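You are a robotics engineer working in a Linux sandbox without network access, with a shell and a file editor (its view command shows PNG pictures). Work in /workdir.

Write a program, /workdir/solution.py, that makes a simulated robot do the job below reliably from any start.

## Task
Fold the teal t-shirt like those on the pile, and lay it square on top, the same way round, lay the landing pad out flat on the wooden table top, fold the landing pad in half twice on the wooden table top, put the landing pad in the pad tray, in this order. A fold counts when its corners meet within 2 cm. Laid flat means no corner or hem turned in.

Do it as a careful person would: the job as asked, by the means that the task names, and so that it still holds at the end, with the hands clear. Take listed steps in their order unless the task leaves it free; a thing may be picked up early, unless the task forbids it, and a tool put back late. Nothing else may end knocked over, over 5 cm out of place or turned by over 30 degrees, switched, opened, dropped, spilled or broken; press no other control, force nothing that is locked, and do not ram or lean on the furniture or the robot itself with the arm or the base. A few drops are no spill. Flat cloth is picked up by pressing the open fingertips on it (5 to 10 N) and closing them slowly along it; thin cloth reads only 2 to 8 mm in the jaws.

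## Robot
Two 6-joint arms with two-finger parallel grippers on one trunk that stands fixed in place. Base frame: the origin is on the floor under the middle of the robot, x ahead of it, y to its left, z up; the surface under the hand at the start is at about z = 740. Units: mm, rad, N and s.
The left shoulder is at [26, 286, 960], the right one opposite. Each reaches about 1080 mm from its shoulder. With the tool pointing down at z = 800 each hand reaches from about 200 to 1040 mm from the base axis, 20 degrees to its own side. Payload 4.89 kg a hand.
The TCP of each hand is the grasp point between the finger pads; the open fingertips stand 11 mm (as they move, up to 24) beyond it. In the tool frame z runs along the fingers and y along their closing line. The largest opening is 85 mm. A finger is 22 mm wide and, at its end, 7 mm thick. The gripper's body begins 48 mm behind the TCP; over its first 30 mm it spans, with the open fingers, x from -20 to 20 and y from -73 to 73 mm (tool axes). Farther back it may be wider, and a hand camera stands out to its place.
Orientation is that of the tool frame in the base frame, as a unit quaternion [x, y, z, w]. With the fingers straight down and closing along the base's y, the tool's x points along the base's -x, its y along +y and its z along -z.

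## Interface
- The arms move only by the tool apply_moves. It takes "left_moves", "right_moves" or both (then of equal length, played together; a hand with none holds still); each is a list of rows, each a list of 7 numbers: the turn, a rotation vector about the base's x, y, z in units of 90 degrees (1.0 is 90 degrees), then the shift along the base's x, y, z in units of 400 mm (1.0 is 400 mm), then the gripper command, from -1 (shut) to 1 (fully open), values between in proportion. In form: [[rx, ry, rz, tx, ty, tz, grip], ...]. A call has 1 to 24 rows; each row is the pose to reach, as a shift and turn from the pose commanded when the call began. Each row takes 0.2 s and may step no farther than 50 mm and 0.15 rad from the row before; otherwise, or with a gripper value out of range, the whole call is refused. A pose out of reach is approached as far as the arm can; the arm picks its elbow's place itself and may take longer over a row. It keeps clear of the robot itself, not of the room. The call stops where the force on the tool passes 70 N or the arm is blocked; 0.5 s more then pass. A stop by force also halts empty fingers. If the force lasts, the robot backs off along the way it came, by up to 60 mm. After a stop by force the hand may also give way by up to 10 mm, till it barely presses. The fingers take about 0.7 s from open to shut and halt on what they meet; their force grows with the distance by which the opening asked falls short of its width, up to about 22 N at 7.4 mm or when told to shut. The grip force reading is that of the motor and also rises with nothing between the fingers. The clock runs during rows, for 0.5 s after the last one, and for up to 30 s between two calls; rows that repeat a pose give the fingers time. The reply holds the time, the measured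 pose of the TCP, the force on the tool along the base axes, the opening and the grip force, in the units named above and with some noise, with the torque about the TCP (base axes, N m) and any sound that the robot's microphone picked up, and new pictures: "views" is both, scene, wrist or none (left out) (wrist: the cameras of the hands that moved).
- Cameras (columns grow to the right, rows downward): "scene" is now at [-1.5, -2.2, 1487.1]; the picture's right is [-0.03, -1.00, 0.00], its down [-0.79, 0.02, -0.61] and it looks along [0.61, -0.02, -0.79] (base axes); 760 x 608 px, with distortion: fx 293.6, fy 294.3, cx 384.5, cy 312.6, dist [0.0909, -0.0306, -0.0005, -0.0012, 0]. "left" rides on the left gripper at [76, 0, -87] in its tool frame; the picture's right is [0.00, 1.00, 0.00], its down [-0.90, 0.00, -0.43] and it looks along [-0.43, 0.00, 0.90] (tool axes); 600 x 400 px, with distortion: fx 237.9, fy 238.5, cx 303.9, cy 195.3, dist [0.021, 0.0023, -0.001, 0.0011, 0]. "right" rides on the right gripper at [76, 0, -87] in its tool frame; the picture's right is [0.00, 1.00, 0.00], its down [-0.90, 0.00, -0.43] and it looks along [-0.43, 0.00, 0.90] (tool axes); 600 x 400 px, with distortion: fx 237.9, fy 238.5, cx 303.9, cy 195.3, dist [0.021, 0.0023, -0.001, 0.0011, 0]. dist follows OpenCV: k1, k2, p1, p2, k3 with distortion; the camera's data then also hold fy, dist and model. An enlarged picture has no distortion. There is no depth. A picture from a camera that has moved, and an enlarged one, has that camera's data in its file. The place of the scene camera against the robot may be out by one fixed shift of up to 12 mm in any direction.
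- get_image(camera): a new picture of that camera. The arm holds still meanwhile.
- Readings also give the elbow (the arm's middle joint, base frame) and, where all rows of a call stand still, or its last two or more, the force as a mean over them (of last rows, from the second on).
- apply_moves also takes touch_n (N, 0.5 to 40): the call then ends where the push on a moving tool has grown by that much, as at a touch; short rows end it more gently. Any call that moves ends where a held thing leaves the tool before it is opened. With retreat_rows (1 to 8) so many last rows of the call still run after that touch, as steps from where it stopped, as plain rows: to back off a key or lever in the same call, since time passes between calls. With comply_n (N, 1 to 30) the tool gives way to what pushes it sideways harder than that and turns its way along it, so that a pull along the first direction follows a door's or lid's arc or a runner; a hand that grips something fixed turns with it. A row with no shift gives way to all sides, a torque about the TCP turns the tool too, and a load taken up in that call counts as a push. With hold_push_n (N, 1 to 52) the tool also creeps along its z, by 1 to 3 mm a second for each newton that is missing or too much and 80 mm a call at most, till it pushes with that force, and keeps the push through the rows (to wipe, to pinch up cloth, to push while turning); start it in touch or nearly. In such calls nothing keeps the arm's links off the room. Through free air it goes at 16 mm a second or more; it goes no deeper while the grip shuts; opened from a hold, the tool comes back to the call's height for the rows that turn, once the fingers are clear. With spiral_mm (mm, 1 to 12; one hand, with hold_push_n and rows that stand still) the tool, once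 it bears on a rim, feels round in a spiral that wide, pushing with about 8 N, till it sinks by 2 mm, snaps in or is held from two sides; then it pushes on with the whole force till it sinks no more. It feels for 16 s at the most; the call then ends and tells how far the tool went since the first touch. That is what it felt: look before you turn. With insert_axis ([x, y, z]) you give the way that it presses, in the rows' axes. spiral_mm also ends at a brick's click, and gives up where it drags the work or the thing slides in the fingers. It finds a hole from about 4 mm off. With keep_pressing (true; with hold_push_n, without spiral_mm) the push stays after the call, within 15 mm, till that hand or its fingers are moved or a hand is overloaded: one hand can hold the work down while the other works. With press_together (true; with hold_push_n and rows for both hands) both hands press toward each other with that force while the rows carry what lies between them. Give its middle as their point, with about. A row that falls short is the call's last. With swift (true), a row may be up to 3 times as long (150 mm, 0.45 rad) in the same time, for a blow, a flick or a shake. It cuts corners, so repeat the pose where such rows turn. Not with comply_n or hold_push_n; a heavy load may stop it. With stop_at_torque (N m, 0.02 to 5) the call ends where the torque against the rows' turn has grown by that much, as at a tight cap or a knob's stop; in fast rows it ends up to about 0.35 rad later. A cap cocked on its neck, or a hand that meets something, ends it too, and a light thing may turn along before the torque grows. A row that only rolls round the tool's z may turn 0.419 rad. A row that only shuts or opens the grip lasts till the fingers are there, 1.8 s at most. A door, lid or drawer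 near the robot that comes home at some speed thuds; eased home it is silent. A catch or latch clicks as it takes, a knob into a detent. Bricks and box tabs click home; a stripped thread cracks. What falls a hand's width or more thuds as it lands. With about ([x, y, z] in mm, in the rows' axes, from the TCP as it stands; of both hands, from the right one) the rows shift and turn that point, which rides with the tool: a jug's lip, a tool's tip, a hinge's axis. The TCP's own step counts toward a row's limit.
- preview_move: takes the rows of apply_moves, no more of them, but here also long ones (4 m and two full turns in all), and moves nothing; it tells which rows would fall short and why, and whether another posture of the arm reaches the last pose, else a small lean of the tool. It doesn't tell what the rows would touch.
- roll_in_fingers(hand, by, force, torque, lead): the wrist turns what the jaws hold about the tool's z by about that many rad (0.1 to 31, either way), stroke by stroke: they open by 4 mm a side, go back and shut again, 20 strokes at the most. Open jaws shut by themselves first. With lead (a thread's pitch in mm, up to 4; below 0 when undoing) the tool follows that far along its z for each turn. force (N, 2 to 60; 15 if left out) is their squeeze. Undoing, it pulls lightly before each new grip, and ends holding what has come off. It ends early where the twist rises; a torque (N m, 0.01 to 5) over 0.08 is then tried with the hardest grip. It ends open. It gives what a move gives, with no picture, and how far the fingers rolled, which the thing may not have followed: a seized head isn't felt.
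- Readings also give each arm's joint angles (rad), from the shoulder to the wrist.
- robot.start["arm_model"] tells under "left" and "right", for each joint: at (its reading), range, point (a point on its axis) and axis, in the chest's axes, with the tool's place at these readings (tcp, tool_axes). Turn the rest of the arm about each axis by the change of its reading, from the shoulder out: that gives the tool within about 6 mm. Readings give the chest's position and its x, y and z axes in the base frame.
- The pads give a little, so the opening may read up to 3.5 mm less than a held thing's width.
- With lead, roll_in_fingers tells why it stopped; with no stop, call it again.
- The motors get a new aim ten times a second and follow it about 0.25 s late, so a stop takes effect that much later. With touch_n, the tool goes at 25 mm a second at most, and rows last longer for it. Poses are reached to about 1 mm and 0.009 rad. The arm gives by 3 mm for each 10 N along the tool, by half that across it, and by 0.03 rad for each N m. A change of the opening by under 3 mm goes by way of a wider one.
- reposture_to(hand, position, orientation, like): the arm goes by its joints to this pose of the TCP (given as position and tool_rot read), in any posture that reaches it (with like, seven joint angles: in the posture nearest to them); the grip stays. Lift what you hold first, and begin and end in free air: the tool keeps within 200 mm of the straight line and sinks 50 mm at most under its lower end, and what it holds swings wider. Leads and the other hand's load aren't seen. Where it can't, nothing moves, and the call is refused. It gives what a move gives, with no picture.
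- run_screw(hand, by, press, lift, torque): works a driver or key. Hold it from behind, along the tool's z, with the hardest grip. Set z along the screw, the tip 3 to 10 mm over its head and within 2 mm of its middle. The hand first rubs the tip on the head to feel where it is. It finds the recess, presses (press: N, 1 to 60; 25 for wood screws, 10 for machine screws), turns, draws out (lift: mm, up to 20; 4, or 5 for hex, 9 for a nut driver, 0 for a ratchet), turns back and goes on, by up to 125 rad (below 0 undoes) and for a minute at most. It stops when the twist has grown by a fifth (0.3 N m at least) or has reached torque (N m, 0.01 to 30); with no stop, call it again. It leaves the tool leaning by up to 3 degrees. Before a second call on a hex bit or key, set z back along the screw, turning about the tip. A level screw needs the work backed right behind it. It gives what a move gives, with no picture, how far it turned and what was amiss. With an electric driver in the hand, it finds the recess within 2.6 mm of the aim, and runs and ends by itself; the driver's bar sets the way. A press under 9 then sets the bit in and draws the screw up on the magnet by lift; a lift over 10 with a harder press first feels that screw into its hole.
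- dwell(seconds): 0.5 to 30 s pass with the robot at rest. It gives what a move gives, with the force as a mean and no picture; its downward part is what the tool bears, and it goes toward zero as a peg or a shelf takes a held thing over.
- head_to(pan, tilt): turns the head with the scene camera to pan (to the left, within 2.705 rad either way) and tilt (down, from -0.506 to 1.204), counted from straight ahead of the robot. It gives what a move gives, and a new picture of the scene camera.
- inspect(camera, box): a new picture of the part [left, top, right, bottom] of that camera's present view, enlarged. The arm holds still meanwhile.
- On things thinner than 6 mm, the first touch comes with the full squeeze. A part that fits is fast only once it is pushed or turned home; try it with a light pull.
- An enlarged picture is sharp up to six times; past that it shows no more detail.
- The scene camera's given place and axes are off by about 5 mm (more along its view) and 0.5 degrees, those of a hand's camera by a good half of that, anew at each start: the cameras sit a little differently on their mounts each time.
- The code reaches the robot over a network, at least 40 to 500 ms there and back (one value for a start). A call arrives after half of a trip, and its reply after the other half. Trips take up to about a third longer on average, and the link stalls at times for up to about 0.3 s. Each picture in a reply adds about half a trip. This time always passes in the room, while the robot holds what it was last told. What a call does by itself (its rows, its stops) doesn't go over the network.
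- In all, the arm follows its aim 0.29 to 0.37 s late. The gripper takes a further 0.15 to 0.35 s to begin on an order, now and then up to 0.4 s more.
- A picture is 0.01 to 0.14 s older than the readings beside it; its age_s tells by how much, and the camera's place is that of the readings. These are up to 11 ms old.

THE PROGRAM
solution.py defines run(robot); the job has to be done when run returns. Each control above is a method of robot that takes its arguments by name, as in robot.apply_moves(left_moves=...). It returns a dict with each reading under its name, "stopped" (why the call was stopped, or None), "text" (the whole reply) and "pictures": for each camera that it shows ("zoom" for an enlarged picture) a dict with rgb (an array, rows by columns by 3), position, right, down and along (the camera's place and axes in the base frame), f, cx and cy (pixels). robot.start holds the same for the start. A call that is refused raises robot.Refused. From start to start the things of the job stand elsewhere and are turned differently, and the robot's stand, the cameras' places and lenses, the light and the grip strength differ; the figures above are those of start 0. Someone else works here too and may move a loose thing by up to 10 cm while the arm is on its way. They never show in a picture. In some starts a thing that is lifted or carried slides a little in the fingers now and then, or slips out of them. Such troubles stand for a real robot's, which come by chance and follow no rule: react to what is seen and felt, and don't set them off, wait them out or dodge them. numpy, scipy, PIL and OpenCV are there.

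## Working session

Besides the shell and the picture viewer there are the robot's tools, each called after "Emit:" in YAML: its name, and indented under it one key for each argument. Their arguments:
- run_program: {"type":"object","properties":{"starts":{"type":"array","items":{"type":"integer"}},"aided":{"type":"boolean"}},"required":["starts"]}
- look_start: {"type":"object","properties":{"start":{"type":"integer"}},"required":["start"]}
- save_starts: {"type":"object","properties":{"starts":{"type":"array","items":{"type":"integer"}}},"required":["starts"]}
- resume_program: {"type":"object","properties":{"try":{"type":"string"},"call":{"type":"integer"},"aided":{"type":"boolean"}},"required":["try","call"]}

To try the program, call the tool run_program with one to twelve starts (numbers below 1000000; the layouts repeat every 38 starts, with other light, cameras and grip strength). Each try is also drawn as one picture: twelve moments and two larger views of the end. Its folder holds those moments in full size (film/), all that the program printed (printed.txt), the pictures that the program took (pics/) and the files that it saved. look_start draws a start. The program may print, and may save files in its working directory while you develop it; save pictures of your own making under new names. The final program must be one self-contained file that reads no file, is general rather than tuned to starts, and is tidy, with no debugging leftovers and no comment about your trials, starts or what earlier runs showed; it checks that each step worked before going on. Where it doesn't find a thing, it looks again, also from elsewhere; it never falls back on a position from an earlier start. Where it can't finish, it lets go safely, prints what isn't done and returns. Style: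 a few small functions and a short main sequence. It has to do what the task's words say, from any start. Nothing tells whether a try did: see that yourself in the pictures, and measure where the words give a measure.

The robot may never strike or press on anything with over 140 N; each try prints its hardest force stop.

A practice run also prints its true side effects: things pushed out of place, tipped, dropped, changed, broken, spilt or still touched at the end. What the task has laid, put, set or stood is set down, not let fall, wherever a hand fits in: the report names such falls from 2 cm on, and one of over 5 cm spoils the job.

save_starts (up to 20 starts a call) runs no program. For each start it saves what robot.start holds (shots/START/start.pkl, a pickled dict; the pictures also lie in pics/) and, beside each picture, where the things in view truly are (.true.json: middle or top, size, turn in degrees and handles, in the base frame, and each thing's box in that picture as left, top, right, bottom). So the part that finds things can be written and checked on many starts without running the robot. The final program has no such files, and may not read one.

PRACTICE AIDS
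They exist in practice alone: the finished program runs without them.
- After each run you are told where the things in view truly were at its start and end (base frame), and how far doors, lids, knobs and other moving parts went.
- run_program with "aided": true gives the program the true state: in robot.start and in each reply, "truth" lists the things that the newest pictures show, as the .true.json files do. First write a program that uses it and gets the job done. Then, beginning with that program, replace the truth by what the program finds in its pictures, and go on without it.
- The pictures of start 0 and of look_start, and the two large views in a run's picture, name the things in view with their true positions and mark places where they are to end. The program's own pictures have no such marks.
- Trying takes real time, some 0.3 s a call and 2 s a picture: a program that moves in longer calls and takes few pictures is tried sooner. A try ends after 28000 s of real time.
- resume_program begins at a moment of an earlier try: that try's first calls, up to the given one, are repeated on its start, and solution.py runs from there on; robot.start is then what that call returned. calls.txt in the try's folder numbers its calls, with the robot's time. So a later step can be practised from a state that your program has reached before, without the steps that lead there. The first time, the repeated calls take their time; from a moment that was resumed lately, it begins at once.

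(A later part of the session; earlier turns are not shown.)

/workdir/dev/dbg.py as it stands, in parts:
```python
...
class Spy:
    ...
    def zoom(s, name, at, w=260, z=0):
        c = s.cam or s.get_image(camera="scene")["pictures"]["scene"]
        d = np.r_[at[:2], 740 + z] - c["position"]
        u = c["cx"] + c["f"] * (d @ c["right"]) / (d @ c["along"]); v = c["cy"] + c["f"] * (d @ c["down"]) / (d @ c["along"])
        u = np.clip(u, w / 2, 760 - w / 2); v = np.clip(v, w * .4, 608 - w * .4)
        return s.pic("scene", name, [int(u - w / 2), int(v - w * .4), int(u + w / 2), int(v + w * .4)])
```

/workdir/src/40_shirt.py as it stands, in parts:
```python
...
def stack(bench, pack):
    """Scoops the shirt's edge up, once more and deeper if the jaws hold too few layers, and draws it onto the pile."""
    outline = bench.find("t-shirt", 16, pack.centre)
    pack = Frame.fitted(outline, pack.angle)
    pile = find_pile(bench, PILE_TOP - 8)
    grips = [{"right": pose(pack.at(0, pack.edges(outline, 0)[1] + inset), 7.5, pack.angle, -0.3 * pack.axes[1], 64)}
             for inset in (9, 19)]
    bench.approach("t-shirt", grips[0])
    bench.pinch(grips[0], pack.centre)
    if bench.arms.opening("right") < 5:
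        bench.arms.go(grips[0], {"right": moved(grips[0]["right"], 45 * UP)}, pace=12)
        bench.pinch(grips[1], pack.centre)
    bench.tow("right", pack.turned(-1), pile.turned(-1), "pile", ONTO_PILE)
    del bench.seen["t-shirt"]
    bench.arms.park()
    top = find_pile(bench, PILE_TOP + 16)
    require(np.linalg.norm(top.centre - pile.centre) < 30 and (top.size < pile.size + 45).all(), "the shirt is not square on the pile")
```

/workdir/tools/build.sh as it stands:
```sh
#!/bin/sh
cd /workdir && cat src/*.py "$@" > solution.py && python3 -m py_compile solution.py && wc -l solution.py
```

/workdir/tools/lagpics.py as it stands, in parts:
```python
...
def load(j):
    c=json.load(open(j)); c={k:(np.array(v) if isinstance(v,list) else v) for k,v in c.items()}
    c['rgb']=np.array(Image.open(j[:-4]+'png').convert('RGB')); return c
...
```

```bash
cd /workdir; sed -n 1,60p runs/080_start189/log.txt | cut -c1-200; sed -n 30,70p dev/spy.py | cut -c1-260
```

```text
    TRUE teal [[[425,-133,742],[425,-466,742],[771,-552,743],[771,-48,743]],[859,-300,742],748,1]
    TRUE land [[[369,299,741],[380,-83,741],[758,-78,749],[747,303,741]],None,751,1]
BEGIN survey #0
       #2 t=3 w=3 l [730,202,852] F[-1,0,0] o0.0 g17 r [729,-405,852] F[0,0,1] o0.0 g18
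       #5 t=6 w=9 l [481,134,851] F[0,1,0] o0.0 g17 r [529,-336,850] F[0,-1,0] o0.0 g18
       #8 t=8 w=14 l [489,-82,852] F[0,0,-1] o0.0 g17 r [752,-243,852] F[1,0,0] o0.0 g18
       #11 t=14 w=22 l [561,581,1064] F[0,0,0] o0.0 g17 r [559,-681,1064] F[0,0,1] o0.0 g18
       #19 t=17 w=33 l [561,580,1064] F[0,0,0] o0.0 g16 r [547,-649,1054] F[0,0,0] o85.2 g0
       #21 t=19 w=35 l [561,580,1064] F[0,0,0] o0.0 g17 r [618,-704,1055] F[1,0,0] o85.2 g0
STEP survey t=19 [594,-704] 0.03 size [202,173]  pile [1,-1] ok
BEGIN fold_sides #22
       #23 t=21 w=38 l [560,579,1064] F[1,0,0] o0.0 g17 r [559,-680,1063] F[0,0,-1] o0.0 g18
       #26 t=27 w=45 l [438,-216,834] F[0,-1,-1] o48.6 g0 r [841,-226,833] F[0,0,0] o48.5 g0
       #28 t=28 w=49 l [439,-220,764] F[0,1,1] o48.6 g0 r [842,-222,765] F[0,0,1] o48.5 g0
   hold #29 t=34 w=111 l [441,-220,766] F[0,0,7] o4.9 g6 r [843,-223,766] F[0,-3,7] o4.9 g5
    TRUE teal [[[424,-159,743],[427,-447,743],[774,-532,742],[778,-67,743]],[860,-278,742],764,0.96]
       #30 t=36 w=129 l [440,-220,767] F[1,0,4] o4.3 g5 r [843,-223,766] F[1,0,6] o4.8 g5
    TRUE teal [[[424,-161,747],[427,-447,743],[774,-532,742],[777,-67,743]],[860,-278,742],765,0.96]
       #31 t=37 w=148 l [438,-217,822] F[0,0,1] o4.3 g5 r [841,-224,822] F[-1,0,0] o4.8 g4
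    TRUE teal [[[424,-198,749],[426,-434,743],[773,-517,743],[769,-93,742]],[857,-267,758],816,0.83]
    TRUE land [[[369,299,741],[380,-83,741],[758,-79,741],[747,303,741]],None,742,1]
       #32 t=39 w=163 l [436,-217,824] F[0,-1,0] o4.3 g5 r [844,-225,823] F[-1,0,0] o4.8 g4
    TRUE teal [[[425,-212,749],[426,-429,743],[772,-516,744],[767,-98,742]],[859,-265,756],818,0.8]
       #33 t=40 w=178 l [433,-216,824] F[1,1,0] o4.3 g5 r [847,-225,824] F[-2,-1,-1] o4.8 g5
    TRUE teal [[[425,-216,750],[427,-426,743],[772,-513,744],[766,-101,742]],[859,-263,754],819,0.79]
       #34 t=42 w=196 l [431,-216,824] F[1,0,0] o4.3 g5 r [850,-226,824] F[-3,0,0] o4.8 g4
       #35 t=43 w=211 l [427,-215,824] F[4,-1,-1] o4.3 g5 r [854,-227,824] F[-4,0,0] o4.4 g4
    TRUE teal [[[425,-215,747],[427,-420,743],[770,-508,745],[766,-107,742]],[860,-258,751],818,0.78]
       #36 t=49 w=263 l [523,-101,1108] F[2,-2,0] o4.3 g5 r [885,-323,1109] F[-2,2,-1] o4.4 g4
    TRUE teal [[[524,-94,1029],[531,-98,864],[797,-303,781],[826,-262,938]],[895,-323,1024],1103,0.14]
       #37 t=54 w=320 l [503,-131,775] F[4,-1,0] o4.3 g5 r [867,-354,772] F[-3,2,0] o4.4 g4
    TRUE teal [[[467,-186,746],[463,-208,742],[779,-319,741],[734,-404,754]],[831,-419,742],776,0.46]
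       #38 t=55 w=332 l [502,-131,774] F[0,-1,0] o26.5 g0 r [868,-354,773] F[-1,0,-1] o26.4 g0
    TRUE teal [[[467,-187,746],[460,-209,742],[776,-317,741],[731,-402,753]],[825,-409,742],776,0.47]
       #39 t=57 w=341 l [516,-111,808] F[0,0,-1] o26.5 g0 r [878,-334,805] F[1,1,-1] o26.4 g0
       #40 t=62 w=349 l [559,581,1062] F[0,0,0] o0.0 g18 r [558,-681,1065] F[0,0,1] o0.2 g18
STEP fold_sides t=62 [641,-303] -0.51 size [428,169] corners [[-208,16],[-204,-7],[125,53],[127,-43]] neck [212,-3] top 36 open 0.48 ok
BEGIN fold_across #42
       #45 t=69 w=362 l [674,-247,838] F[1,0,1] o48.3 g0 r [609,-364,836] F[0,-1,0] o63.8 g0
       #47 t=71 w=370 l [673,-246,768] F[0,0,1] o48.3 g0 r [607,-363,768] F[0,0,0] o48.4 g0
   hold #48 t=74 w=400 l [673,-247,769] F[2,0,8] o7.2 g15 r [608,-362,768] F[-1,0,9] o5.8 g13
    TRUE teal [[[487,-188,742],[469,-224,742],[765,-310,741],[717,-394,752]],[813,-397,742],774,0.43]
       #49 t=75 w=419 l [673,-247,770] F[2,0,6] o6.7 g16 r [608,-362,768] F[0,0,6] o5.8 g12
       #50 t=77 w=454 l [672,-246,820] F[0,0,0] o6.4 g15 r [606,-363,821] F[0,0,-1] o5.1 g22
    TRUE teal [[[494,-195,742],[478,-231,742],[751,-304,741],[705,-388,752]],[803,-391,742],817,0.41]
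       #51 t=81 w=541 l [783,-284,987] F[0,-1,0] o5.1 g22 r [796,-426,992] F[1,0,0] o5.1 g22
    TRUE teal [[[781,-320,764],[786,-390,772],[795,-385,802],[818,-401,829]],[815,-344,771],990,0.11]
       #52 t=86 w=641 l [532,-302,784] F[0,0,0] o5.1 g22 r [536,-436,784] F[0,0,-1] o5.0 g21
    TRUE teal [[[732,-316,751],[708,-393,745],[704,-388,753],[697,-412,772]],[743,-350,742],783,0.27]
       #53 t=87 w=664 l [532,-302,784] F[0,0,0] o25.8 g0 r [536,-436,784] F[0,0,0] o26.2 g0
       #54 t=89 w=674 l [510,-295,816] F[0,0,0] o25.8 g0 r [514,-444,817] F[0,1,-1] o26.2 g0
       #55 t=94 w=687 l [553,419,1037] F[-1,-1,0] o0.0 g18 r [554,-636,1036] F[0,0,0] o0.0 g16
       #56 t=96 w=690 l [560,580,1064] F[0,0,0] o0.0 g18 r [561,-680,1065] F[0,0,0] o0.0 g16
STEP fold_across t=96 [638,-364] 0.02 size [226,205] corners [[95,47],[71,-30],[66,-25],[59,-48]] neck [105,14] top 44 open 0.27 ok
BEGIN stack #58
       #61 t=98 w=700 l [560,580,1064] F[0,0,0] o0.0 g18 r [547,-651,1054] F[0,1,0] o85.1 g0
       #63 t=100 w=703 l [560,580,1064] F[0,0,0] o0.0 g18 r [613,-703,1053] F[0,0,1] o85.1 g0
       #65 t=103 w=709 l [560,580,1064] F[0,0,-1] o0.0 g18 r [640,-457,836] F[0,0,0] o64.0 g0
       #67 t=104 w=718 l [560,580,1064] F[0,0,1] o0.0 g18 r [639,-460,767] F[-2,-2,5] o65.7 g2
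    TRUE teal [[[732,-316,751],[709,-393,744],[705,-389,752],[697,-414,769]],[743,-351,742],778,0.28]
            r = getattr(s.r, name)(**kw)
            s.calls += 1
            if name == "apply_moves":
                s.last = r
                for l in r["text"].split("\n"):
                    if not l.startswith(STD): print("   ! call", s.calls, l[:200])
                s.say("   hold" if "hold_push_n" in kw else "      ")
            s.zoom = r.get("pictures", {}).get("zoom", s.zoom)
            s.note(r)
            return r
        return call

    def say(s, tag=""):
        L = s.last
        print(tag, "#%d t=%.0f w=%.0f" % (s.calls, L["time_s"], time.time() - T0), *["%s %s F%s o%.1f g%.0f" % (h[0], I(L[h + "_position"]), I(L[h + "_wrist_force"]), L[h + "_opening"], L[h + "_grip_force"]) for h in HANDS])

    def keep(s, name):
        s.n += 1
        name = "%02d_%s" % (s.n, name)
        pickle.dump({**s.zoom, "truth": s.truth, "error": s.bench.eye.error}, open(name + ".pkl", "wb"))
        cv2.imwrite(name + ".png", s.zoom["rgb"][:, :, ::-1])


FITS = []
_fitted = Frame.fitted.__func__
def _fit(cls, outline, near):
    FITS.append(_fitted(cls, outline, near)); return FITS[-1]
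Frame.fitted = classmethod(_fit)


def spread(c3):
    d = np.linalg.norm(c3[:, None] - c3, axis=2)
    return d.max() if d.max() < 250 else np.sort(d)[:, 1].max()


def watched(step):
    def inner(bench, *a, **k):
        s = bench.arms.robot; s.bench = bench; name = step.__name__; verdict = "ok"; out = None
        print("BEGIN", name, "#%d" % s.calls)
        try:
            out = step(bench, *a, **k)
```

View /workdir/runs/091_start1091/pics/096_zoom.png

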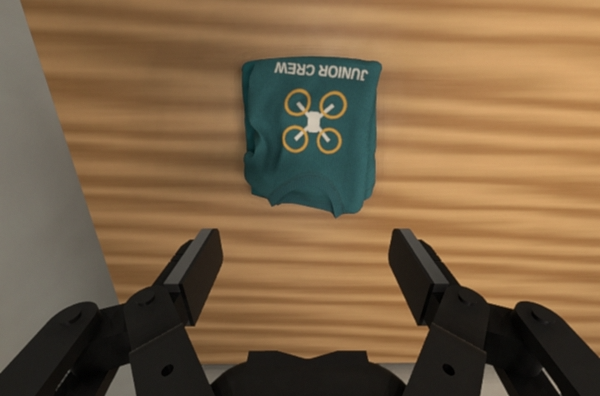

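```bash
cd /workdir; python3 - <<'E'
import glob,re
for f in sorted(glob.glob('runs/0[5-8]*/log.txt')):
    if int(f[5:8])<56: continue
    t=open(f).read()
    m=re.search(r'BEGIN stack(.*?)(STEP stack[^\n]*)',t,re.S)
    if not m: continue
    ls=[l for l in m.group(1).split('\n') if ' r [' in l]
    i=[k for k,l in enumerate(ls) if 'hold' in l]
    if not i: continue
    g=[re.search(r' r \[(-?\d+),(-?\d+),(\d+)\] F\[(.*?)\] o([\d.]+)',l) for l in ls[i[0]-1:i[-1]+4]]
    print(f[5:18],'F',g[0][4],'z',g[1][3],[float(x[5]) for x in g[1:]],m.group(2)[-60:])
E
```

```text
056_start722/ F 0,-1,2 z 773 [4.6, 4.6, 4.4, 4.4] ],[34,-69]] neck [105,-14] top 83 open 0.28 pile [-5,-15] ok
056_start723/ F 0,0,0 z 772 [6.5, 6.5, 6.5, 6.5] ,-5],[41,-58]] neck [106,3] top 81 open 0.26 pile [4,-12] ok
056_start724/ F -1,-6,10 z 770 [10.8, 11.0, 10.2, 10.0] ,38],[43,-56]] neck [105,11] top 80 open 0.27 pile [-2,4] ok
056_start725/ F 0,0,1 z 772 [4.8, 4.8, 4.8, 4.8] 2],[58,-89]] neck [114,-9] top 84 open 0.36 pile [15,-49] ok
056_start726/ F 0,0,2 z 773 [5.6, 5.6, 5.0, 5.0] ],[49,-101]] neck [108,-30] top 82 open 0.35 pile [7,-58] ok
056_start727/ F 0,0,0 z 772 [4.6, 4.6, 4.6, 4.6] ],[38,-70]] neck [106,-15] top 83 open 0.28 pile [-1,-10] ok
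056_start728/ F 0,-3,7 z 770 [8.0, 7.6, 7.0, 7.0] 8,7],[62,-46]] neck [107,-8] top 93 open 0.26 pile [3,-5] ok
056_start729/ F 0,0,0 z 772 [6.0, 6.0, 5.1, 5.1] -2],[33,-51]] neck [109,5] top 83 open 0.26 pile [-7,-15] ok
056_start730/ F 1,1,6 z 772 [14.5, 6.1, 5.8, 5.8] 6],[34,-65]] neck [100,-8] top 81 open 0.27 pile [-4,-11] ok
056_start732/ F 0,-3,8 z 771 [7.3, 6.9, 6.2, 6.2] 3],[55,-68]] neck [108,-12] top 84 open 0.28 pile [-1,-5] ok
056_start734/ F 1,0,0 z 765 [2.3, 2.3, 2.3, 2.3] 14],[85,26]] neck [99,-40] top 83 open 0.33 pile [-2,-87] ok
056_start759/ F 1,0,2 z 770 [5.8, 5.8, 5.1, 5.1] 11],[99,88]] neck [100,-46] top 89 open 0.32 pile [0,-13] ok
065_start1026 F -1,-2,6 z 770 [8.4, 8.4, 7.8, 7.7] STEP stack t=139 [539,-700] 0.01 size [212,198]  ok
065_start1027 F -1,-2,6 z 770 [7.6, 7.6, 6.6, 6.6] STEP stack t=128 [397,-656] -0.03 size [207,188]  ok
065_start1031 F -2,-4,8 z 772 [8.1, 7.5, 7.4, 7.4] STEP stack t=121 [492,-646] -0.08 size [204,182]  ok
065_start1035 F -1,0,4 z 771 [6.1, 6.1, 5.6, 5.6] STEP stack t=138 [500,-598] -0.03 size [214,185]  ok
065_start1038 F -1,-2,7 z 770 [6.2, 6.2, 4.8, 5.0] STEP stack t=123 [602,-590] -0.07 size [213,188]  ok
065_start1041 F -2,-4,7 z 771 [8.1, 8.1, 7.7, 7.7] STEP stack t=126 [454,-593] 0.04 size [210,183]  ok
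065_start1046 F -3,-6,11 z 770 [7.5, 7.5, 6.9, 6.9] STEP stack t=125 [591,-542] -0.00 size [214,183]  ok
065_start1048 F -1,-3,8 z 771 [7.4, 7.4, 6.7, 6.7] STEP stack t=123 [583,-656] 0.09 size [209,192]  ok
065_start1054 F 0,-3,8 z 771 [8.9, 8.9, 8.0, 8.0] STEP stack t=125 [539,-597] 0.03 size [209,186]  ok
065_start1056 F -3,-3,8 z 769 [7.0, 7.0, 6.6, 6.6] STEP stack t=143 [495,-699] 0.08 size [213,193]  ok
065_start1059 F -3,-3,7 z 771 [7.2, 7.2, 6.7, 6.7] STEP stack t=152 [538,-500] -0.05 size [218,192]  ok
065_start1063 F -2,-4,9 z 771 [5.9, 5.9, 5.9, 5.9] STEP stack t=142 [589,-694] 0.03 size [205,188]  ok
080_start152/ F -1,-2,6 z 770 [3.7, 3.8, 3.8, 3.8] 2],[69,-43]] neck [108,-8] top 82 open 0.27 pile [-7,-10] ok
080_start153/ F -1,-4,10 z 771 [6.9, 6.8, 6.2, 6.2] 61,29],[49,-51]] neck [109,9] top 81 open 0.27 pile [5,4] ok
080_start157/ F -1,-4,6 z 770 [7.4, 7.4, 6.5, 6.5] 0],[70,-41]] neck [106,-8] top 86 open 0.27 pile [-4,-15] ok
080_start158/ F -2,-5,9 z 769 [6.6, 6.6, 6.0, 6.0] 19],[53,-56]] neck [107,-13] top 79 open 0.28 pile [8,-5] ok
080_start163/ F -1,-4,8 z 772 [4.4, 4.4, 4.4, 4.4] 29],[46,-58]] neck [103,1] top 85 open 0.27 pile [-5,-11] ok
080_start166/ F -1,-2,7 z 772 [6.5, 6.5, 5.8, 6.5] ,21],[39,-69]] neck [107,-8] top 81 open 0.27 pile [1,-7] ok
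080_start167/ F -2,-5,9 z 771 [7.0, 6.4, 6.0, 6.4] 3],[53,-66]] neck [111,-14] top 77 open 0.28 pile [7,-11] ok
080_start175/ F -1,-2,6 z 770 [5.5, 5.5, 5.4, 5.4] 3,22],[49,-56]] neck [107,3] top 86 open 0.27 pile [6,-9] ok
080_start182/ F -3,-2,6 z 771 [8.6, 7.8, 7.2, 7.7] ,-10],[42,-66]] neck [110,0] top 84 open 0.25 pile [8,-8] ok
080_start183/ F -1,-3,8 z 770 [6.5, 6.5, 6.0, 6.0] 9],[81,-33]] neck [111,-14] top 82 open 0.28 pile [6,-14] ok
080_start188/ F -3,-3,6 z 770 [6.6, 6.6, 6.6, 6.6] ],[74,-30]] neck [106,-10] top 79 open 0.29 pile [-1,-14] ok
080_start189/ F -2,-2,5 z 769 [4.4, 4.4, 3.9, 3.9] n 0.36 pile [9,-59] FAIL the shirt is not square on the pile
081_start152/ F -3,-3,8 z 771 [6.4, 6.4, 64.2, 65.4, 8.5, 8.1, 8.1, 8.1] 14],[35,-63]] neck [106,-2] top 81 open 0.27 pile [-1,-5] ok
081_start189/ F -2,-3,6 z 771 [7.3, 6.7, 63.5, 65.3, 6.3, 6.3, 5.7, 5.7] 22],[42,-45]] neck [104,9] top 83 open 0.26 pile [-2,-15] ok
082_start190/ F 0,-1,6 z 770 [6.4, 6.4, 5.8, 5.8] 5,11],[47,-53]] neck [104,1] top 87 open 0.27 pile [2,-8] ok
082_start191/ F -2,-3,8 z 770 [7.2, 7.2, 6.7, 6.7] 12],[43,-65]] neck [106,-5] top 89 open 0.26 pile [5,-12] ok
082_start193/ F -3,-4,10 z 772 [6.3, 6.3, 6.0, 6.0] 2,-22],[39,-56]] neck [109,2] top 84 open 0.26 pile [6,2] ok
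082_start195/ F 0,-2,7 z 771 [7.6, 7.6, 6.7, 6.7] 41,8],[38,-59]] neck [108,0] top 82 open 0.27 pile [0,-5] ok
082_start197/ F -2,-3,8 z 770 [6.4, 6.4, 6.0, 6.0] 17],[46,-58]] neck [112,-5] top 82 open 0.28 pile [9,-14] ok
082_start206/ F -3,-4,9 z 771 [6.5, 6.5, 6.0, 6.0] 9,19],[50,-57]] neck [107,5] top 82 open 0.28 pile [1,-8] ok
082_start213/ F -2,-2,5 z 772 [6.9, 6.9, 5.8, 5.8] 9,7],[46,-64]] neck [109,11] top 82 open 0.27 pile [2,-6] ok
082_start217/ F -3,-2,6 z 771 [7.5, 7.2, 7.2, 7.2] 5],[28,-69]] neck [108,-12] top 83 open 0.28 pile [-6,-9] ok
082_start220/ F -1,-4,8 z 770 [5.1, 5.1, 4.9, 4.9] 3],[55,-50]] neck [101,-4] top 87 open 0.26 pile [-3,-13] ok
082_start221/ F 0,-4,8 z 772 [6.8, 6.4, 6.0, 6.3] 0],[30,-68]] neck [108,-14] top 82 open 0.27 pile [3,-16] ok
082_start222/ F -1,-3,8 z 772 [6.9, 6.9, 6.7, 6.7] 15],[36,-70]] neck [106,-5] top 84 open 0.28 pile [-5,-5] ok
082_start227/ F -1,-2,4 z 769 [8.3, 8.3, 7.4, 7.6] 18],[60,-51]] neck [107,-3] top 88 open 0.28 pile [4,-13] ok
```

```bash
cd /workdir; sed -i 's/for inset in (9, 19)\]/for inset in (13, 20)]/; s/if bench.arms.opening("right") < 5:/if bench.arms.opening("right") < 6:/' src/40_shirt.py; tools/build.sh; diff solution.py old/solution089.py; cp solution.py old/solution092.py; ls runs | grep -E "start(1140|1143|1146|1149|1152|1156|1164|1167|1174|1175)$"
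```

```text
985 solution.py
671c671
<              for inset in (13, 20)]
---
>              for inset in (9, 19)]
674c674
<     if bench.arms.opening("right") < 6:
---
>     if bench.arms.opening("right") < 5:
```

Emit:
run_program:
  starts: [1140,1143,1146,1149,1152,1156,1164,1167,1174,1175]

```text
start 1140: the program ran to its end; ended at 322 s after 159 calls; force stops 0; side effects: none; picture: runs/092_start1140/film.png
truly, at the start (base frame, mm): teal t-shirt middle [606.0, -300.0, 742.0], its own corners (two of the hem, then the upper outer ends) [[375.0, -133.0, 742.0], [375.0, -467.0, 742.0], [721.0, -552.0, 743.0], [721.0, -48.0, 743.0]], the middle of its top edge [809.0, -300.0, 742.0], 100% lying open; landing pad middle [520.0, 118.0, 741.0], its own corners [[302.0, 285.0, 731.0], [355.0, -93.0, 741.0], [729.0, -45.0, 744.0], [675.0, 334.0, 741.0]], 100% lying open; wooden table top top [705.0, -300.0, 740.0], turned -90.0 degrees; pad tray top [910.0, 336.0, 744.0], turned -171.0 degrees; pad tray middle [910.0, 336.0, 757.0], turned -171.0 degrees; folded teal t-shirt middle [545.0, -705.0, 771.0], turned -89.0 degrees; folded teal t-shirt middle [555.0, -701.0, 750.0], turned -91.0 degrees
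truly, at the end (base frame, mm): teal t-shirt middle [535.0, -704.0, 795.0], its own corners (two of the hem, then the upper outer ends) [[641.0, -667.0, 784.0], [616.0, -750.0, 788.0], [578.0, -699.0, 786.0], [576.0, -762.0, 799.0]], the middle of its top edge [648.0, -715.0, 784.0], 27% lying open; landing pad middle [921.0, 347.0, 749.0], its own corners [[874.0, 223.0, 748.0], [872.0, 235.0, 745.0], [874.0, 235.0, 749.0], [869.0, 236.0, 748.0]], 26% lying open; wooden table top top [705.0, -300.0, 740.0], turned -90.0 degrees; pad tray top [910.0, 336.0, 744.0], turned -171.0 degrees; folded teal t-shirt middle [545.0, -705.0, 771.0], turned -89.0 degrees; folded teal t-shirt middle [555.0, -701.0, 750.0], turned -91.0 degrees
The job is done.

start 1143: the program ran to its end; ended at 281 s after 160 calls; force stops 0; side effects: none; picture: runs/092_start1143/film.png
truly, at the start (base frame, mm): teal t-shirt middle [606.0, -150.0, 742.0], its own corners (two of the hem, then the upper outer ends) [[375.0, 17.0, 742.0], [375.0, -316.0, 742.0], [721.0, -402.0, 743.0], [721.0, 102.0, 743.0]], the middle of its top edge [809.0, -150.0, 742.0], 100% lying open; landing pad middle [483.0, 261.0, 739.0], its own corners [[313.0, 435.0, 686.0], [313.0, 56.0, 731.0], [686.0, 92.0, 748.0], [644.0, 471.0, 741.0]], 100% lying open; wooden table top top [705.0, -150.0, 740.0], turned -90.0 degrees; pad tray top [868.0, 253.0, 744.0], turned 1.0 degrees; pad tray middle [868.0, 253.0, 757.0], turned 1.0 degrees
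truly, at the end (base frame, mm): teal t-shirt middle [529.0, -553.0, 795.0], its own corners (two of the hem, then the upper outer ends) [[623.0, -458.0, 777.0], [613.0, -581.0, 788.0], [589.0, -533.0, 788.0], [593.0, -603.0, 810.0]], the middle of its top edge [640.0, -552.0, 783.0], 28% lying open; landing pad middle [884.0, 264.0, 749.0], its own corners [[815.0, 152.0, 747.0], [814.0, 163.0, 745.0], [811.0, 163.0, 749.0], [810.0, 163.0, 747.0]], 27% lying open; wooden table top top [705.0, -150.0, 740.0], turned -90.0 degrees; pad tray top [868.0, 253.0, 744.0], turned 1.0 degrees; folded teal t-shirt middle [545.0, -557.0, 771.0], turned -88.0 degrees; folded teal t-shirt middle [555.0, -551.0, 750.0], turned -91.0 degrees
The job is done.

start 1146: the program ran to its end; ended at 339 s after 171 calls; force stops 0; side effects: none; picture: runs/092_start1146/film.png
truly, at the start (base frame, mm): teal t-shirt middle [556.0, -100.0, 742.0], its own corners (two of the hem, then the upper outer ends) [[325.0, 67.0, 742.0], [325.0, -267.0, 742.0], [671.0, -352.0, 743.0], [671.0, 152.0, 743.0]], the middle of its top edge [759.0, -100.0, 742.0], 100% lying open; landing pad middle [477.0, 309.0, 741.0], its own corners [[291.0, 514.0, 741.0], [277.0, 132.0, 741.0], [653.0, 111.0, 745.0], [668.0, 492.0, 747.0]], 100% lying open; wooden table top top [655.0, -100.0, 740.0], turned -90.0 degrees; pad tray top [810.0, 490.0, 744.0], turned 25.0 degrees; pad tray middle [810.0, 490.0, 757.0], turned 25.0 degrees
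truly, at the end (base frame, mm): teal t-shirt middle [494.0, -504.0, 795.0], its own corners (two of the hem, then the upper outer ends) [[590.0, -440.0, 784.0], [573.0, -535.0, 783.0], [562.0, -467.0, 787.0], [530.0, -563.0, 818.0]], the middle of its top edge [606.0, -488.0, 783.0], 27% lying open; landing pad middle [822.0, 482.0, 749.0], its own corners [[694.0, 492.0, 747.0], [703.0, 493.0, 745.0], [697.0, 497.0, 749.0], [695.0, 495.0, 747.0]], 27% lying open; wooden table top top [655.0, -100.0, 740.0], turned -90.0 degrees; pad tray top [810.0, 490.0, 744.0], turned 25.0 degrees; folded teal t-shirt middle [495.0, -505.0, 771.0], turned -89.0 degrees; folded teal t-shirt middle [505.0, -501.0, 750.0], turned -91.0 degrees; pad tray middle [810.0, 490.0, 757.0], turned 25.0 degrees
hang_out: the pad's corners were not free
The job is done.

start 1149: the program ran to its end; ended at 517 s after 294 calls; force stops 0; side effects: none; picture: runs/092_start1149/film.png
truly, at the start (base frame, mm): teal t-shirt middle [556.0, -200.0, 742.0], its own corners (two of the hem, then the upper outer ends) [[325.0, -33.0, 742.0], [325.0, -366.0, 742.0], [671.0, -452.0, 743.0], [671.0, 53.0, 743.0]], the middle of its top edge [759.0, -200.0, 742.0], 100% lying open; landing pad middle [457.0, 218.0, 740.0], its own corners [[319.0, 458.0, 741.0], [259.0, 90.0, 690.0], [587.0, -12.0, 747.0], [684.0, 356.0, 741.0]], 100% lying open; wooden table top top [655.0, -200.0, 740.0], turned -90.0 degrees; pad tray top [830.0, 377.0, 744.0], turned 174.0 degrees; folded teal t-shirt middle [495.0, -604.0, 771.0], turned -89.0 degrees; pad tray middle [830.0, 377.0, 757.0], turned 174.0 degrees; folded teal t-shirt middle [505.0, -600.0, 750.0], turned -91.0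 degrees
truly, at the end (base frame, mm): teal t-shirt middle [490.0, -595.0, 796.0], its own corners (two of the hem, then the upper outer ends) [[591.0, -537.0, 783.0], [573.0, -636.0, 790.0], [544.0, -608.0, 789.0], [526.0, -656.0, 801.0]], the middle of its top edge [603.0, -598.0, 783.0], 27% lying open; landing pad middle [836.0, 377.0, 749.0], its own corners [[751.0, 276.0, 747.0], [755.0, 284.0, 745.0], [755.0, 283.0, 750.0], [755.0, 285.0, 748.0]], 26% lying open; wooden table top top [655.0, -200.0, 740.0], turned -90.0 degrees; pad tray top [830.0, 377.0, 744.0], turned 174.0 degrees; folded teal t-shirt middle [495.0, -605.0, 771.0], turned -89.0 degrees; folded teal t-shirt middle [505.0, -600.0, 750.0], turned -91.0 degrees
hang_out: the pad's corners were not free
hang_out: the pad's corners were not free
The job is done.

start 1152: the program ran to its end; ended at 158 s after 98 calls; force stops 0; side effects: none; picture: runs/092_start1152/film.png
truly, at the start (base frame, mm): teal t-shirt middle [656.0, -200.0, 742.0], its own corners (two of the hem, then the upper outer ends) [[425.0, -33.0, 742.0], [425.0, -367.0, 742.0], [771.0, -452.0, 743.0], [771.0, 52.0, 743.0]], the middle of its top edge [859.0, -200.0, 742.0], 100% lying open; landing pad middle [559.0, 209.0, 741.0], its own corners [[356.0, 395.0, 732.0], [376.0, 14.0, 741.0], [754.0, 30.0, 752.0], [732.0, 410.0, 741.0]], 100% lying open; wooden table top top [755.0, -200.0, 740.0], turned -90.0 degrees; pad tray top [894.0, 444.0, 744.0], turned -5.0 degrees; pad tray middle [894.0, 444.0, 757.0], turned -5.0 degrees; folded teal t-shirt middle [595.0, -605.0, 771.0], turned -89.0 degrees
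truly, at the end (base frame, mm): teal t-shirt middle [593.0, -532.0, 779.0], its own corners (two of the hem, then the upper outer ends) [[589.0, -354.0, 745.0], [658.0, -411.0, 751.0], [661.0, -602.0, 783.0], [677.0, -490.0, 752.0]], the middle of its top edge [698.0, -593.0, 783.0], 38% lying open; landing pad middle [559.0, 209.0, 741.0], its own corners [[356.0, 395.0, 732.0], [376.0, 14.0, 741.0], [754.0, 29.0, 741.0], [732.0, 410.0, 741.0]], 100% lying open; wooden table top top [755.0, -200.0, 740.0], turned -90.0 degrees; pad tray top [894.0, 444.0, 744.0], turned -5.0 degrees; folded teal t-shirt middle [595.0, -605.0, 771.0], turned -89.0 degrees; folded teal t-shirt middle [605.0, -601.0, 750.0], turned -91.0 degrees
stack: the shirt is not square on the pile
stack: the t-shirt is nowhere to be seen
stack: the t-shirt is nowhere to be seen
Gave up, as the t-shirt is nowhere to be seen. Not done: lay it on the pile; lay out and fold the landing pad; put it in the tray.

start 1156: the program ran to its end; ended at 335 s after 160 calls; force stops 0; side effects: none; picture: runs/092_start1156/film.png
truly, at the start (base frame, mm): teal t-shirt middle [606.0, -200.0, 742.0], its own corners (two of the hem, then the upper outer ends) [[375.0, -33.0, 742.0], [375.0, -366.0, 742.0], [721.0, -452.0, 743.0], [721.0, 52.0, 743.0]], the middle of its top edge [809.0, -200.0, 742.0], 100% lying open; landing pad middle [511.0, 218.0, 741.0], its own corners [[309.0, 405.0, 733.0], [327.0, 24.0, 741.0], [705.0, 38.0, 751.0], [685.0, 418.0, 741.0]], 100% lying open; wooden table top top [705.0, -200.0, 740.0], turned -90.0 degrees; pad tray top [870.0, 402.0, 744.0], turned 13.0 degrees; pad tray middle [870.0, 402.0, 757.0], turned 13.0 degrees
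truly, at the end (base frame, mm): teal t-shirt middle [544.0, -589.0, 795.0], its own corners (two of the hem, then the upper outer ends) [[638.0, -507.0, 770.0], [620.0, -627.0, 783.0], [598.0, -569.0, 788.0], [614.0, -637.0, 806.0]], the middle of its top edge [654.0, -595.0, 783.0], 28% lying open; landing pad middle [877.0, 425.0, 748.0], its own corners [[835.0, 302.0, 747.0], [829.0, 314.0, 745.0], [832.0, 306.0, 750.0], [830.0, 309.0, 748.0]], 27% lying open; wooden table top top [705.0, -200.0, 740.0], turned -90.0 degrees; pad tray top [870.0, 402.0, 744.0], turned 13.0 degrees; folded teal t-shirt middle [545.0, -609.0, 771.0], turned -88.0 degrees; folded teal t-shirt middle [555.0, -601.0, 750.0], turned -91.0 degrees
The job is done.

start 1164: the program ran to its end; ended at 307 s after 159 calls; force stops 0; side effects: none; picture: runs/092_start1164/film.png
truly, at the start (base frame, mm): teal t-shirt middle [556.0, -200.0, 742.0], its own corners (two of the hem, then the upper outer ends) [[325.0, -33.0, 742.0], [325.0, -366.0, 742.0], [671.0, -452.0, 743.0], [671.0, 52.0, 743.0]], the middle of its top edge [759.0, -200.0, 742.0], 100% lying open; landing pad middle [462.0, 224.0, 741.0], its own corners [[285.0, 436.0, 741.0], [257.0, 56.0, 730.0], [630.0, 20.0, 751.0], [661.0, 400.0, 741.0]], 100% lying open; wooden table top top [655.0, -200.0, 740.0], turned -90.0 degrees; pad tray top [886.0, 439.0, 744.0], turned -91.0 degrees
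truly, at the end (base frame, mm): teal t-shirt middle [486.0, -596.0, 794.0], its own corners (two of the hem, then the upper outer ends) [[587.0, -537.0, 786.0], [576.0, -636.0, 788.0], [544.0, -588.0, 787.0], [548.0, -642.0, 808.0]], the middle of its top edge [595.0, -600.0, 783.0], 28% lying open; landing pad middle [894.0, 443.0, 749.0], its own corners [[813.0, 337.0, 747.0], [815.0, 346.0, 745.0], [819.0, 348.0, 750.0], [815.0, 347.0, 748.0]], 27% lying open; wooden table top top [655.0, -200.0, 740.0], turned -90.0 degrees; pad tray top [886.0, 439.0, 744.0], turned -91.0 degrees; folded teal t-shirt middle [495.0, -605.0, 771.0], turned -89.0 degrees; folded teal t-shirt middle [505.0, -601.0, 750.0], turned -91.0 degrees
The job is done.

start 1167: the program ran to its end; ended at 414 s after 203 calls; force stops 0; side effects: none; picture: runs/092_start1167/film.png
truly, at the start (base frame, mm): teal t-shirt middle [556.0, -150.0, 742.0], its own corners (two of the hem, then the upper outer ends) [[325.0, 17.0, 742.0], [325.0, -316.0, 742.0], [671.0, -402.0, 743.0], [671.0, 102.0, 743.0]], the middle of its top edge [759.0, -150.0, 742.0], 100% lying open; landing pad middle [453.0, 219.0, 755.0], its own corners [[346.0, 333.0, 754.0], [343.0, 123.0, 741.0], [559.0, 127.0, 741.0], [557.0, 318.0, 741.0]], 35% lying open; wooden table top top [655.0, -150.0, 740.0], turned -90.0 degrees; pad tray top [645.0, 509.0, 744.0], turned 3.0 degrees; pad tray middle [645.0, 509.0, 757.0], turned 3.0 degrees
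truly, at the end (base frame, mm): teal t-shirt middle [490.0, -553.0, 794.0], its own corners (two of the hem, then the upper outer ends) [[595.0, -502.0, 783.0], [570.0, -608.0, 791.0], [539.0, -534.0, 787.0], [524.0, -615.0, 798.0]], the middle of its top edge [603.0, -559.0, 783.0], 28% lying open; landing pad middle [647.0, 513.0, 748.0], its own corners [[584.0, 402.0, 746.0], [583.0, 416.0, 745.0], [580.0, 407.0, 749.0], [579.0, 407.0, 747.0]], 27% lying open; wooden table top top [655.0, -150.0, 740.0], turned -90.0 degrees; pad tray top [645.0, 509.0, 744.0], turned 3.0 degrees; folded teal t-shirt middle [495.0, -555.0, 771.0], turned -89.0 degrees; pad tray middle [645.0, 509.0, 757.0], turned 3.0 degrees; folded teal t-shirt middle [505.0, -551.0, 750.0], turned -91.0 degrees
The job is done.

start 1174: the program ran to its end; ended at 397 s after 182 calls; force stops 0; side effects: none; picture: runs/092_start1174/film.png
truly, at the start (base frame, mm): teal t-shirt middle [606.0, -150.0, 742.0], its own corners (two of the hem, then the upper outer ends) [[375.0, 17.0, 742.0], [375.0, -316.0, 742.0], [721.0, -402.0, 743.0], [721.0, 102.0, 743.0]], the middle of its top edge [809.0, -150.0, 742.0], 100% lying open; landing pad middle [472.0, 261.0, 737.0], its own corners [[316.0, 452.0, 687.0], [313.0, 74.0, 697.0], [656.0, 73.0, 748.0], [652.0, 455.0, 741.0]], 95% lying open; wooden table top top [705.0, -150.0, 740.0], turned -90.0 degrees; pad tray top [806.0, 406.0, 744.0], turned -86.0 degrees
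truly, at the end (base frame, mm): teal t-shirt middle [539.0, -543.0, 795.0], its own corners (two of the hem, then the upper outer ends) [[635.0, -480.0, 783.0], [587.0, -576.0, 783.0], [596.0, -537.0, 791.0], [588.0, -606.0, 819.0]], the middle of its top edge [644.0, -535.0, 783.0], 27% lying open; landing pad middle [817.0, 421.0, 749.0], its own corners [[761.0, 305.0, 748.0], [757.0, 315.0, 745.0], [758.0, 311.0, 750.0], [757.0, 311.0, 748.0]], 27% lying open; wooden table top top [705.0, -150.0, 740.0], turned -90.0 degrees; pad tray top [807.0, 406.0, 744.0], turned -86.0 degrees; folded teal t-shirt middle [545.0, -555.0, 771.0], turned -89.0 degrees; folded teal t-shirt middle [555.0, -551.0, 750.0], turned -91.0 degrees; pad tray middle [807.0, 406.0, 757.0], turned -86.0 degrees
hang_out: the pad's corners were not free
hang_out: the pad's corners were not free
The job is done.

start 1175: the program ran to its end; ended at 338 s after 189 calls; force stops 0; side effects: none; picture: runs/092_start1175/film.png
truly, at the start (base frame, mm): teal t-shirt middle [606.0, -150.0, 742.0], its own corners (two of the hem, then the upper outer ends) [[375.0, 17.0, 742.0], [375.0, -316.0, 742.0], [721.0, -402.0, 743.0], [721.0, 102.0, 743.0]], the middle of its top edge [809.0, -150.0, 742.0], 100% lying open; landing pad middle [481.0, 254.0, 738.0], its own corners [[309.0, 446.0, 701.0], [315.0, 65.0, 706.0], [669.0, 69.0, 751.0], [659.0, 450.0, 741.0]], 99% lying open; wooden table top top [705.0, -150.0, 740.0], turned -90.0 degrees; pad tray top [827.0, 379.0, 744.0], turned -175.0 degrees; pad tray middle [827.0, 379.0, 757.0], turned -175.0 degrees
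truly, at the end (base frame, mm): teal t-shirt middle [535.0, -545.0, 795.0], its own corners (two of the hem, then the upper outer ends) [[639.0, -470.0, 783.0], [617.0, -590.0, 788.0], [578.0, -544.0, 786.0], [594.0, -596.0, 812.0]], the middle of its top edge [645.0, -553.0, 783.0], 28% lying open; landing pad middle [838.0, 399.0, 749.0], its own corners [[783.0, 279.0, 748.0], [780.0, 290.0, 745.0], [786.0, 288.0, 750.0], [783.0, 288.0, 749.0]], 27% lying open; wooden table top top [705.0, -150.0, 740.0], turned -90.0 degrees; pad tray top [827.0, 380.0, 744.0], turned -175.0 degrees; folded teal t-shirt middle [545.0, -556.0, 771.0], turned -88.0 degrees; folded teal t-shirt middle [555.0, -551.0, 750.0], turned -91.0 degrees
hang_out: the pad's corners were not free
hang_out: the pad's corners were not free
The job is done.
```

```bash
cd /workdir; ls runs/092_start1140/film; python3 - <<'E'
import cv2,numpy as np,glob,json
C={1140:[[874,223,748],[872,235,745],[874,235,749],[869,236,748]],1143:[[815,152,747],[814,163,745],[811,163,749],[810,163,747]],1146:[[694,492,747],[703,493,745],[697,497,749],[695,495,747]],1149:[[751,276,747],[755,284,745],[755,283,750],[755,285,748]],1156:[[835,302,747],[829,314,745],[832,306,750],[830,309,748]],1164:[[813,337,747],[815,346,745],[819,348,750],[815,347,748]],1167:[[584,402,746],[583,416,745],[580,407,749],[579,407,747]],1174:[[761,305,748],[757,315,745],[758,311,750],[757,311,748]],1175:[[783,279,748],[780,290,745],[786,288,750],[783,288,749]]}
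for k,c in C.items():
    c=np.array(c,float); print(k,np.linalg.norm(c[:,None]-c,axis=2).max().round(1))
A=[];B=[]
for d in sorted(glob.glob('runs/092_*')):
    ps=sorted(glob.glob(d+'/pics/*zoom.png'))
    js=[json.load(open(p[:-4]+'.json')) for p in ps]
    hand=[i for i,j in enumerate(js) if j['position'][2]<1400]
    pile=[i for i in hand if js[i]['position'][1]<-480 and js[i]['position'][2]>1130 and int(ps[i][-12:-9])<125]
    a=cv2.resize(cv2.imread(ps[pile[-1]])[0:280,130:500],(380,290)); b=cv2.resize(cv2.imread(ps[-1]),(380,290))
    for im in a,b: cv2.putText(im,d[-4:],(4,20),0,0.7,(0,0,255),2)
    A.append(a);B.append(b)
cv2.imwrite('my/end092.png',np.vstack([np.hstack(r) for r in (A[:5],A[5:],B[:5],B[5:])]))
E
sed -n 55,80p runs/092_start1152/calls.txt
```

```text
00_0s.png
01_18s.png
02_44s.png
03_62s.png
04_86s.png
05_108s.png
06_136s.png
07_164s.png
08_198s.png
09_234s.png
10_277s.png
11_322s.png
1140 13.9
1143 12.1
1146 9.3
1149 9.9
1156 13.6
1164 12.9
1167 14.1
1174 11.2
1175 11.8
55 99.0 s inspect
56 99.4 s inspect
57 99.9 s inspect
58 100.2 s inspect
59 102.2 s apply_moves
60 102.3 s inspect
61 103.7 s apply_moves
62 103.8 s inspect
63 106.7 s apply_moves
64 106.9 s inspect
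65 108.5 s apply_moves
66 110.8 s apply_moves
67 112.2 s apply_moves
68 114.3 s apply_moves
69 115.9 s apply_moves
70 118.3 s apply_moves
71 119.7 s apply_moves
72 122.2 s apply_moves
73 122.4 s inspect
74 127.4 s apply_moves
75 129.0 s apply_moves
76 130.4 s apply_moves
77 132.5 s apply_moves
78 134.1 s apply_moves
79 134.2 s inspect
80 135.9 s apply_moves
```

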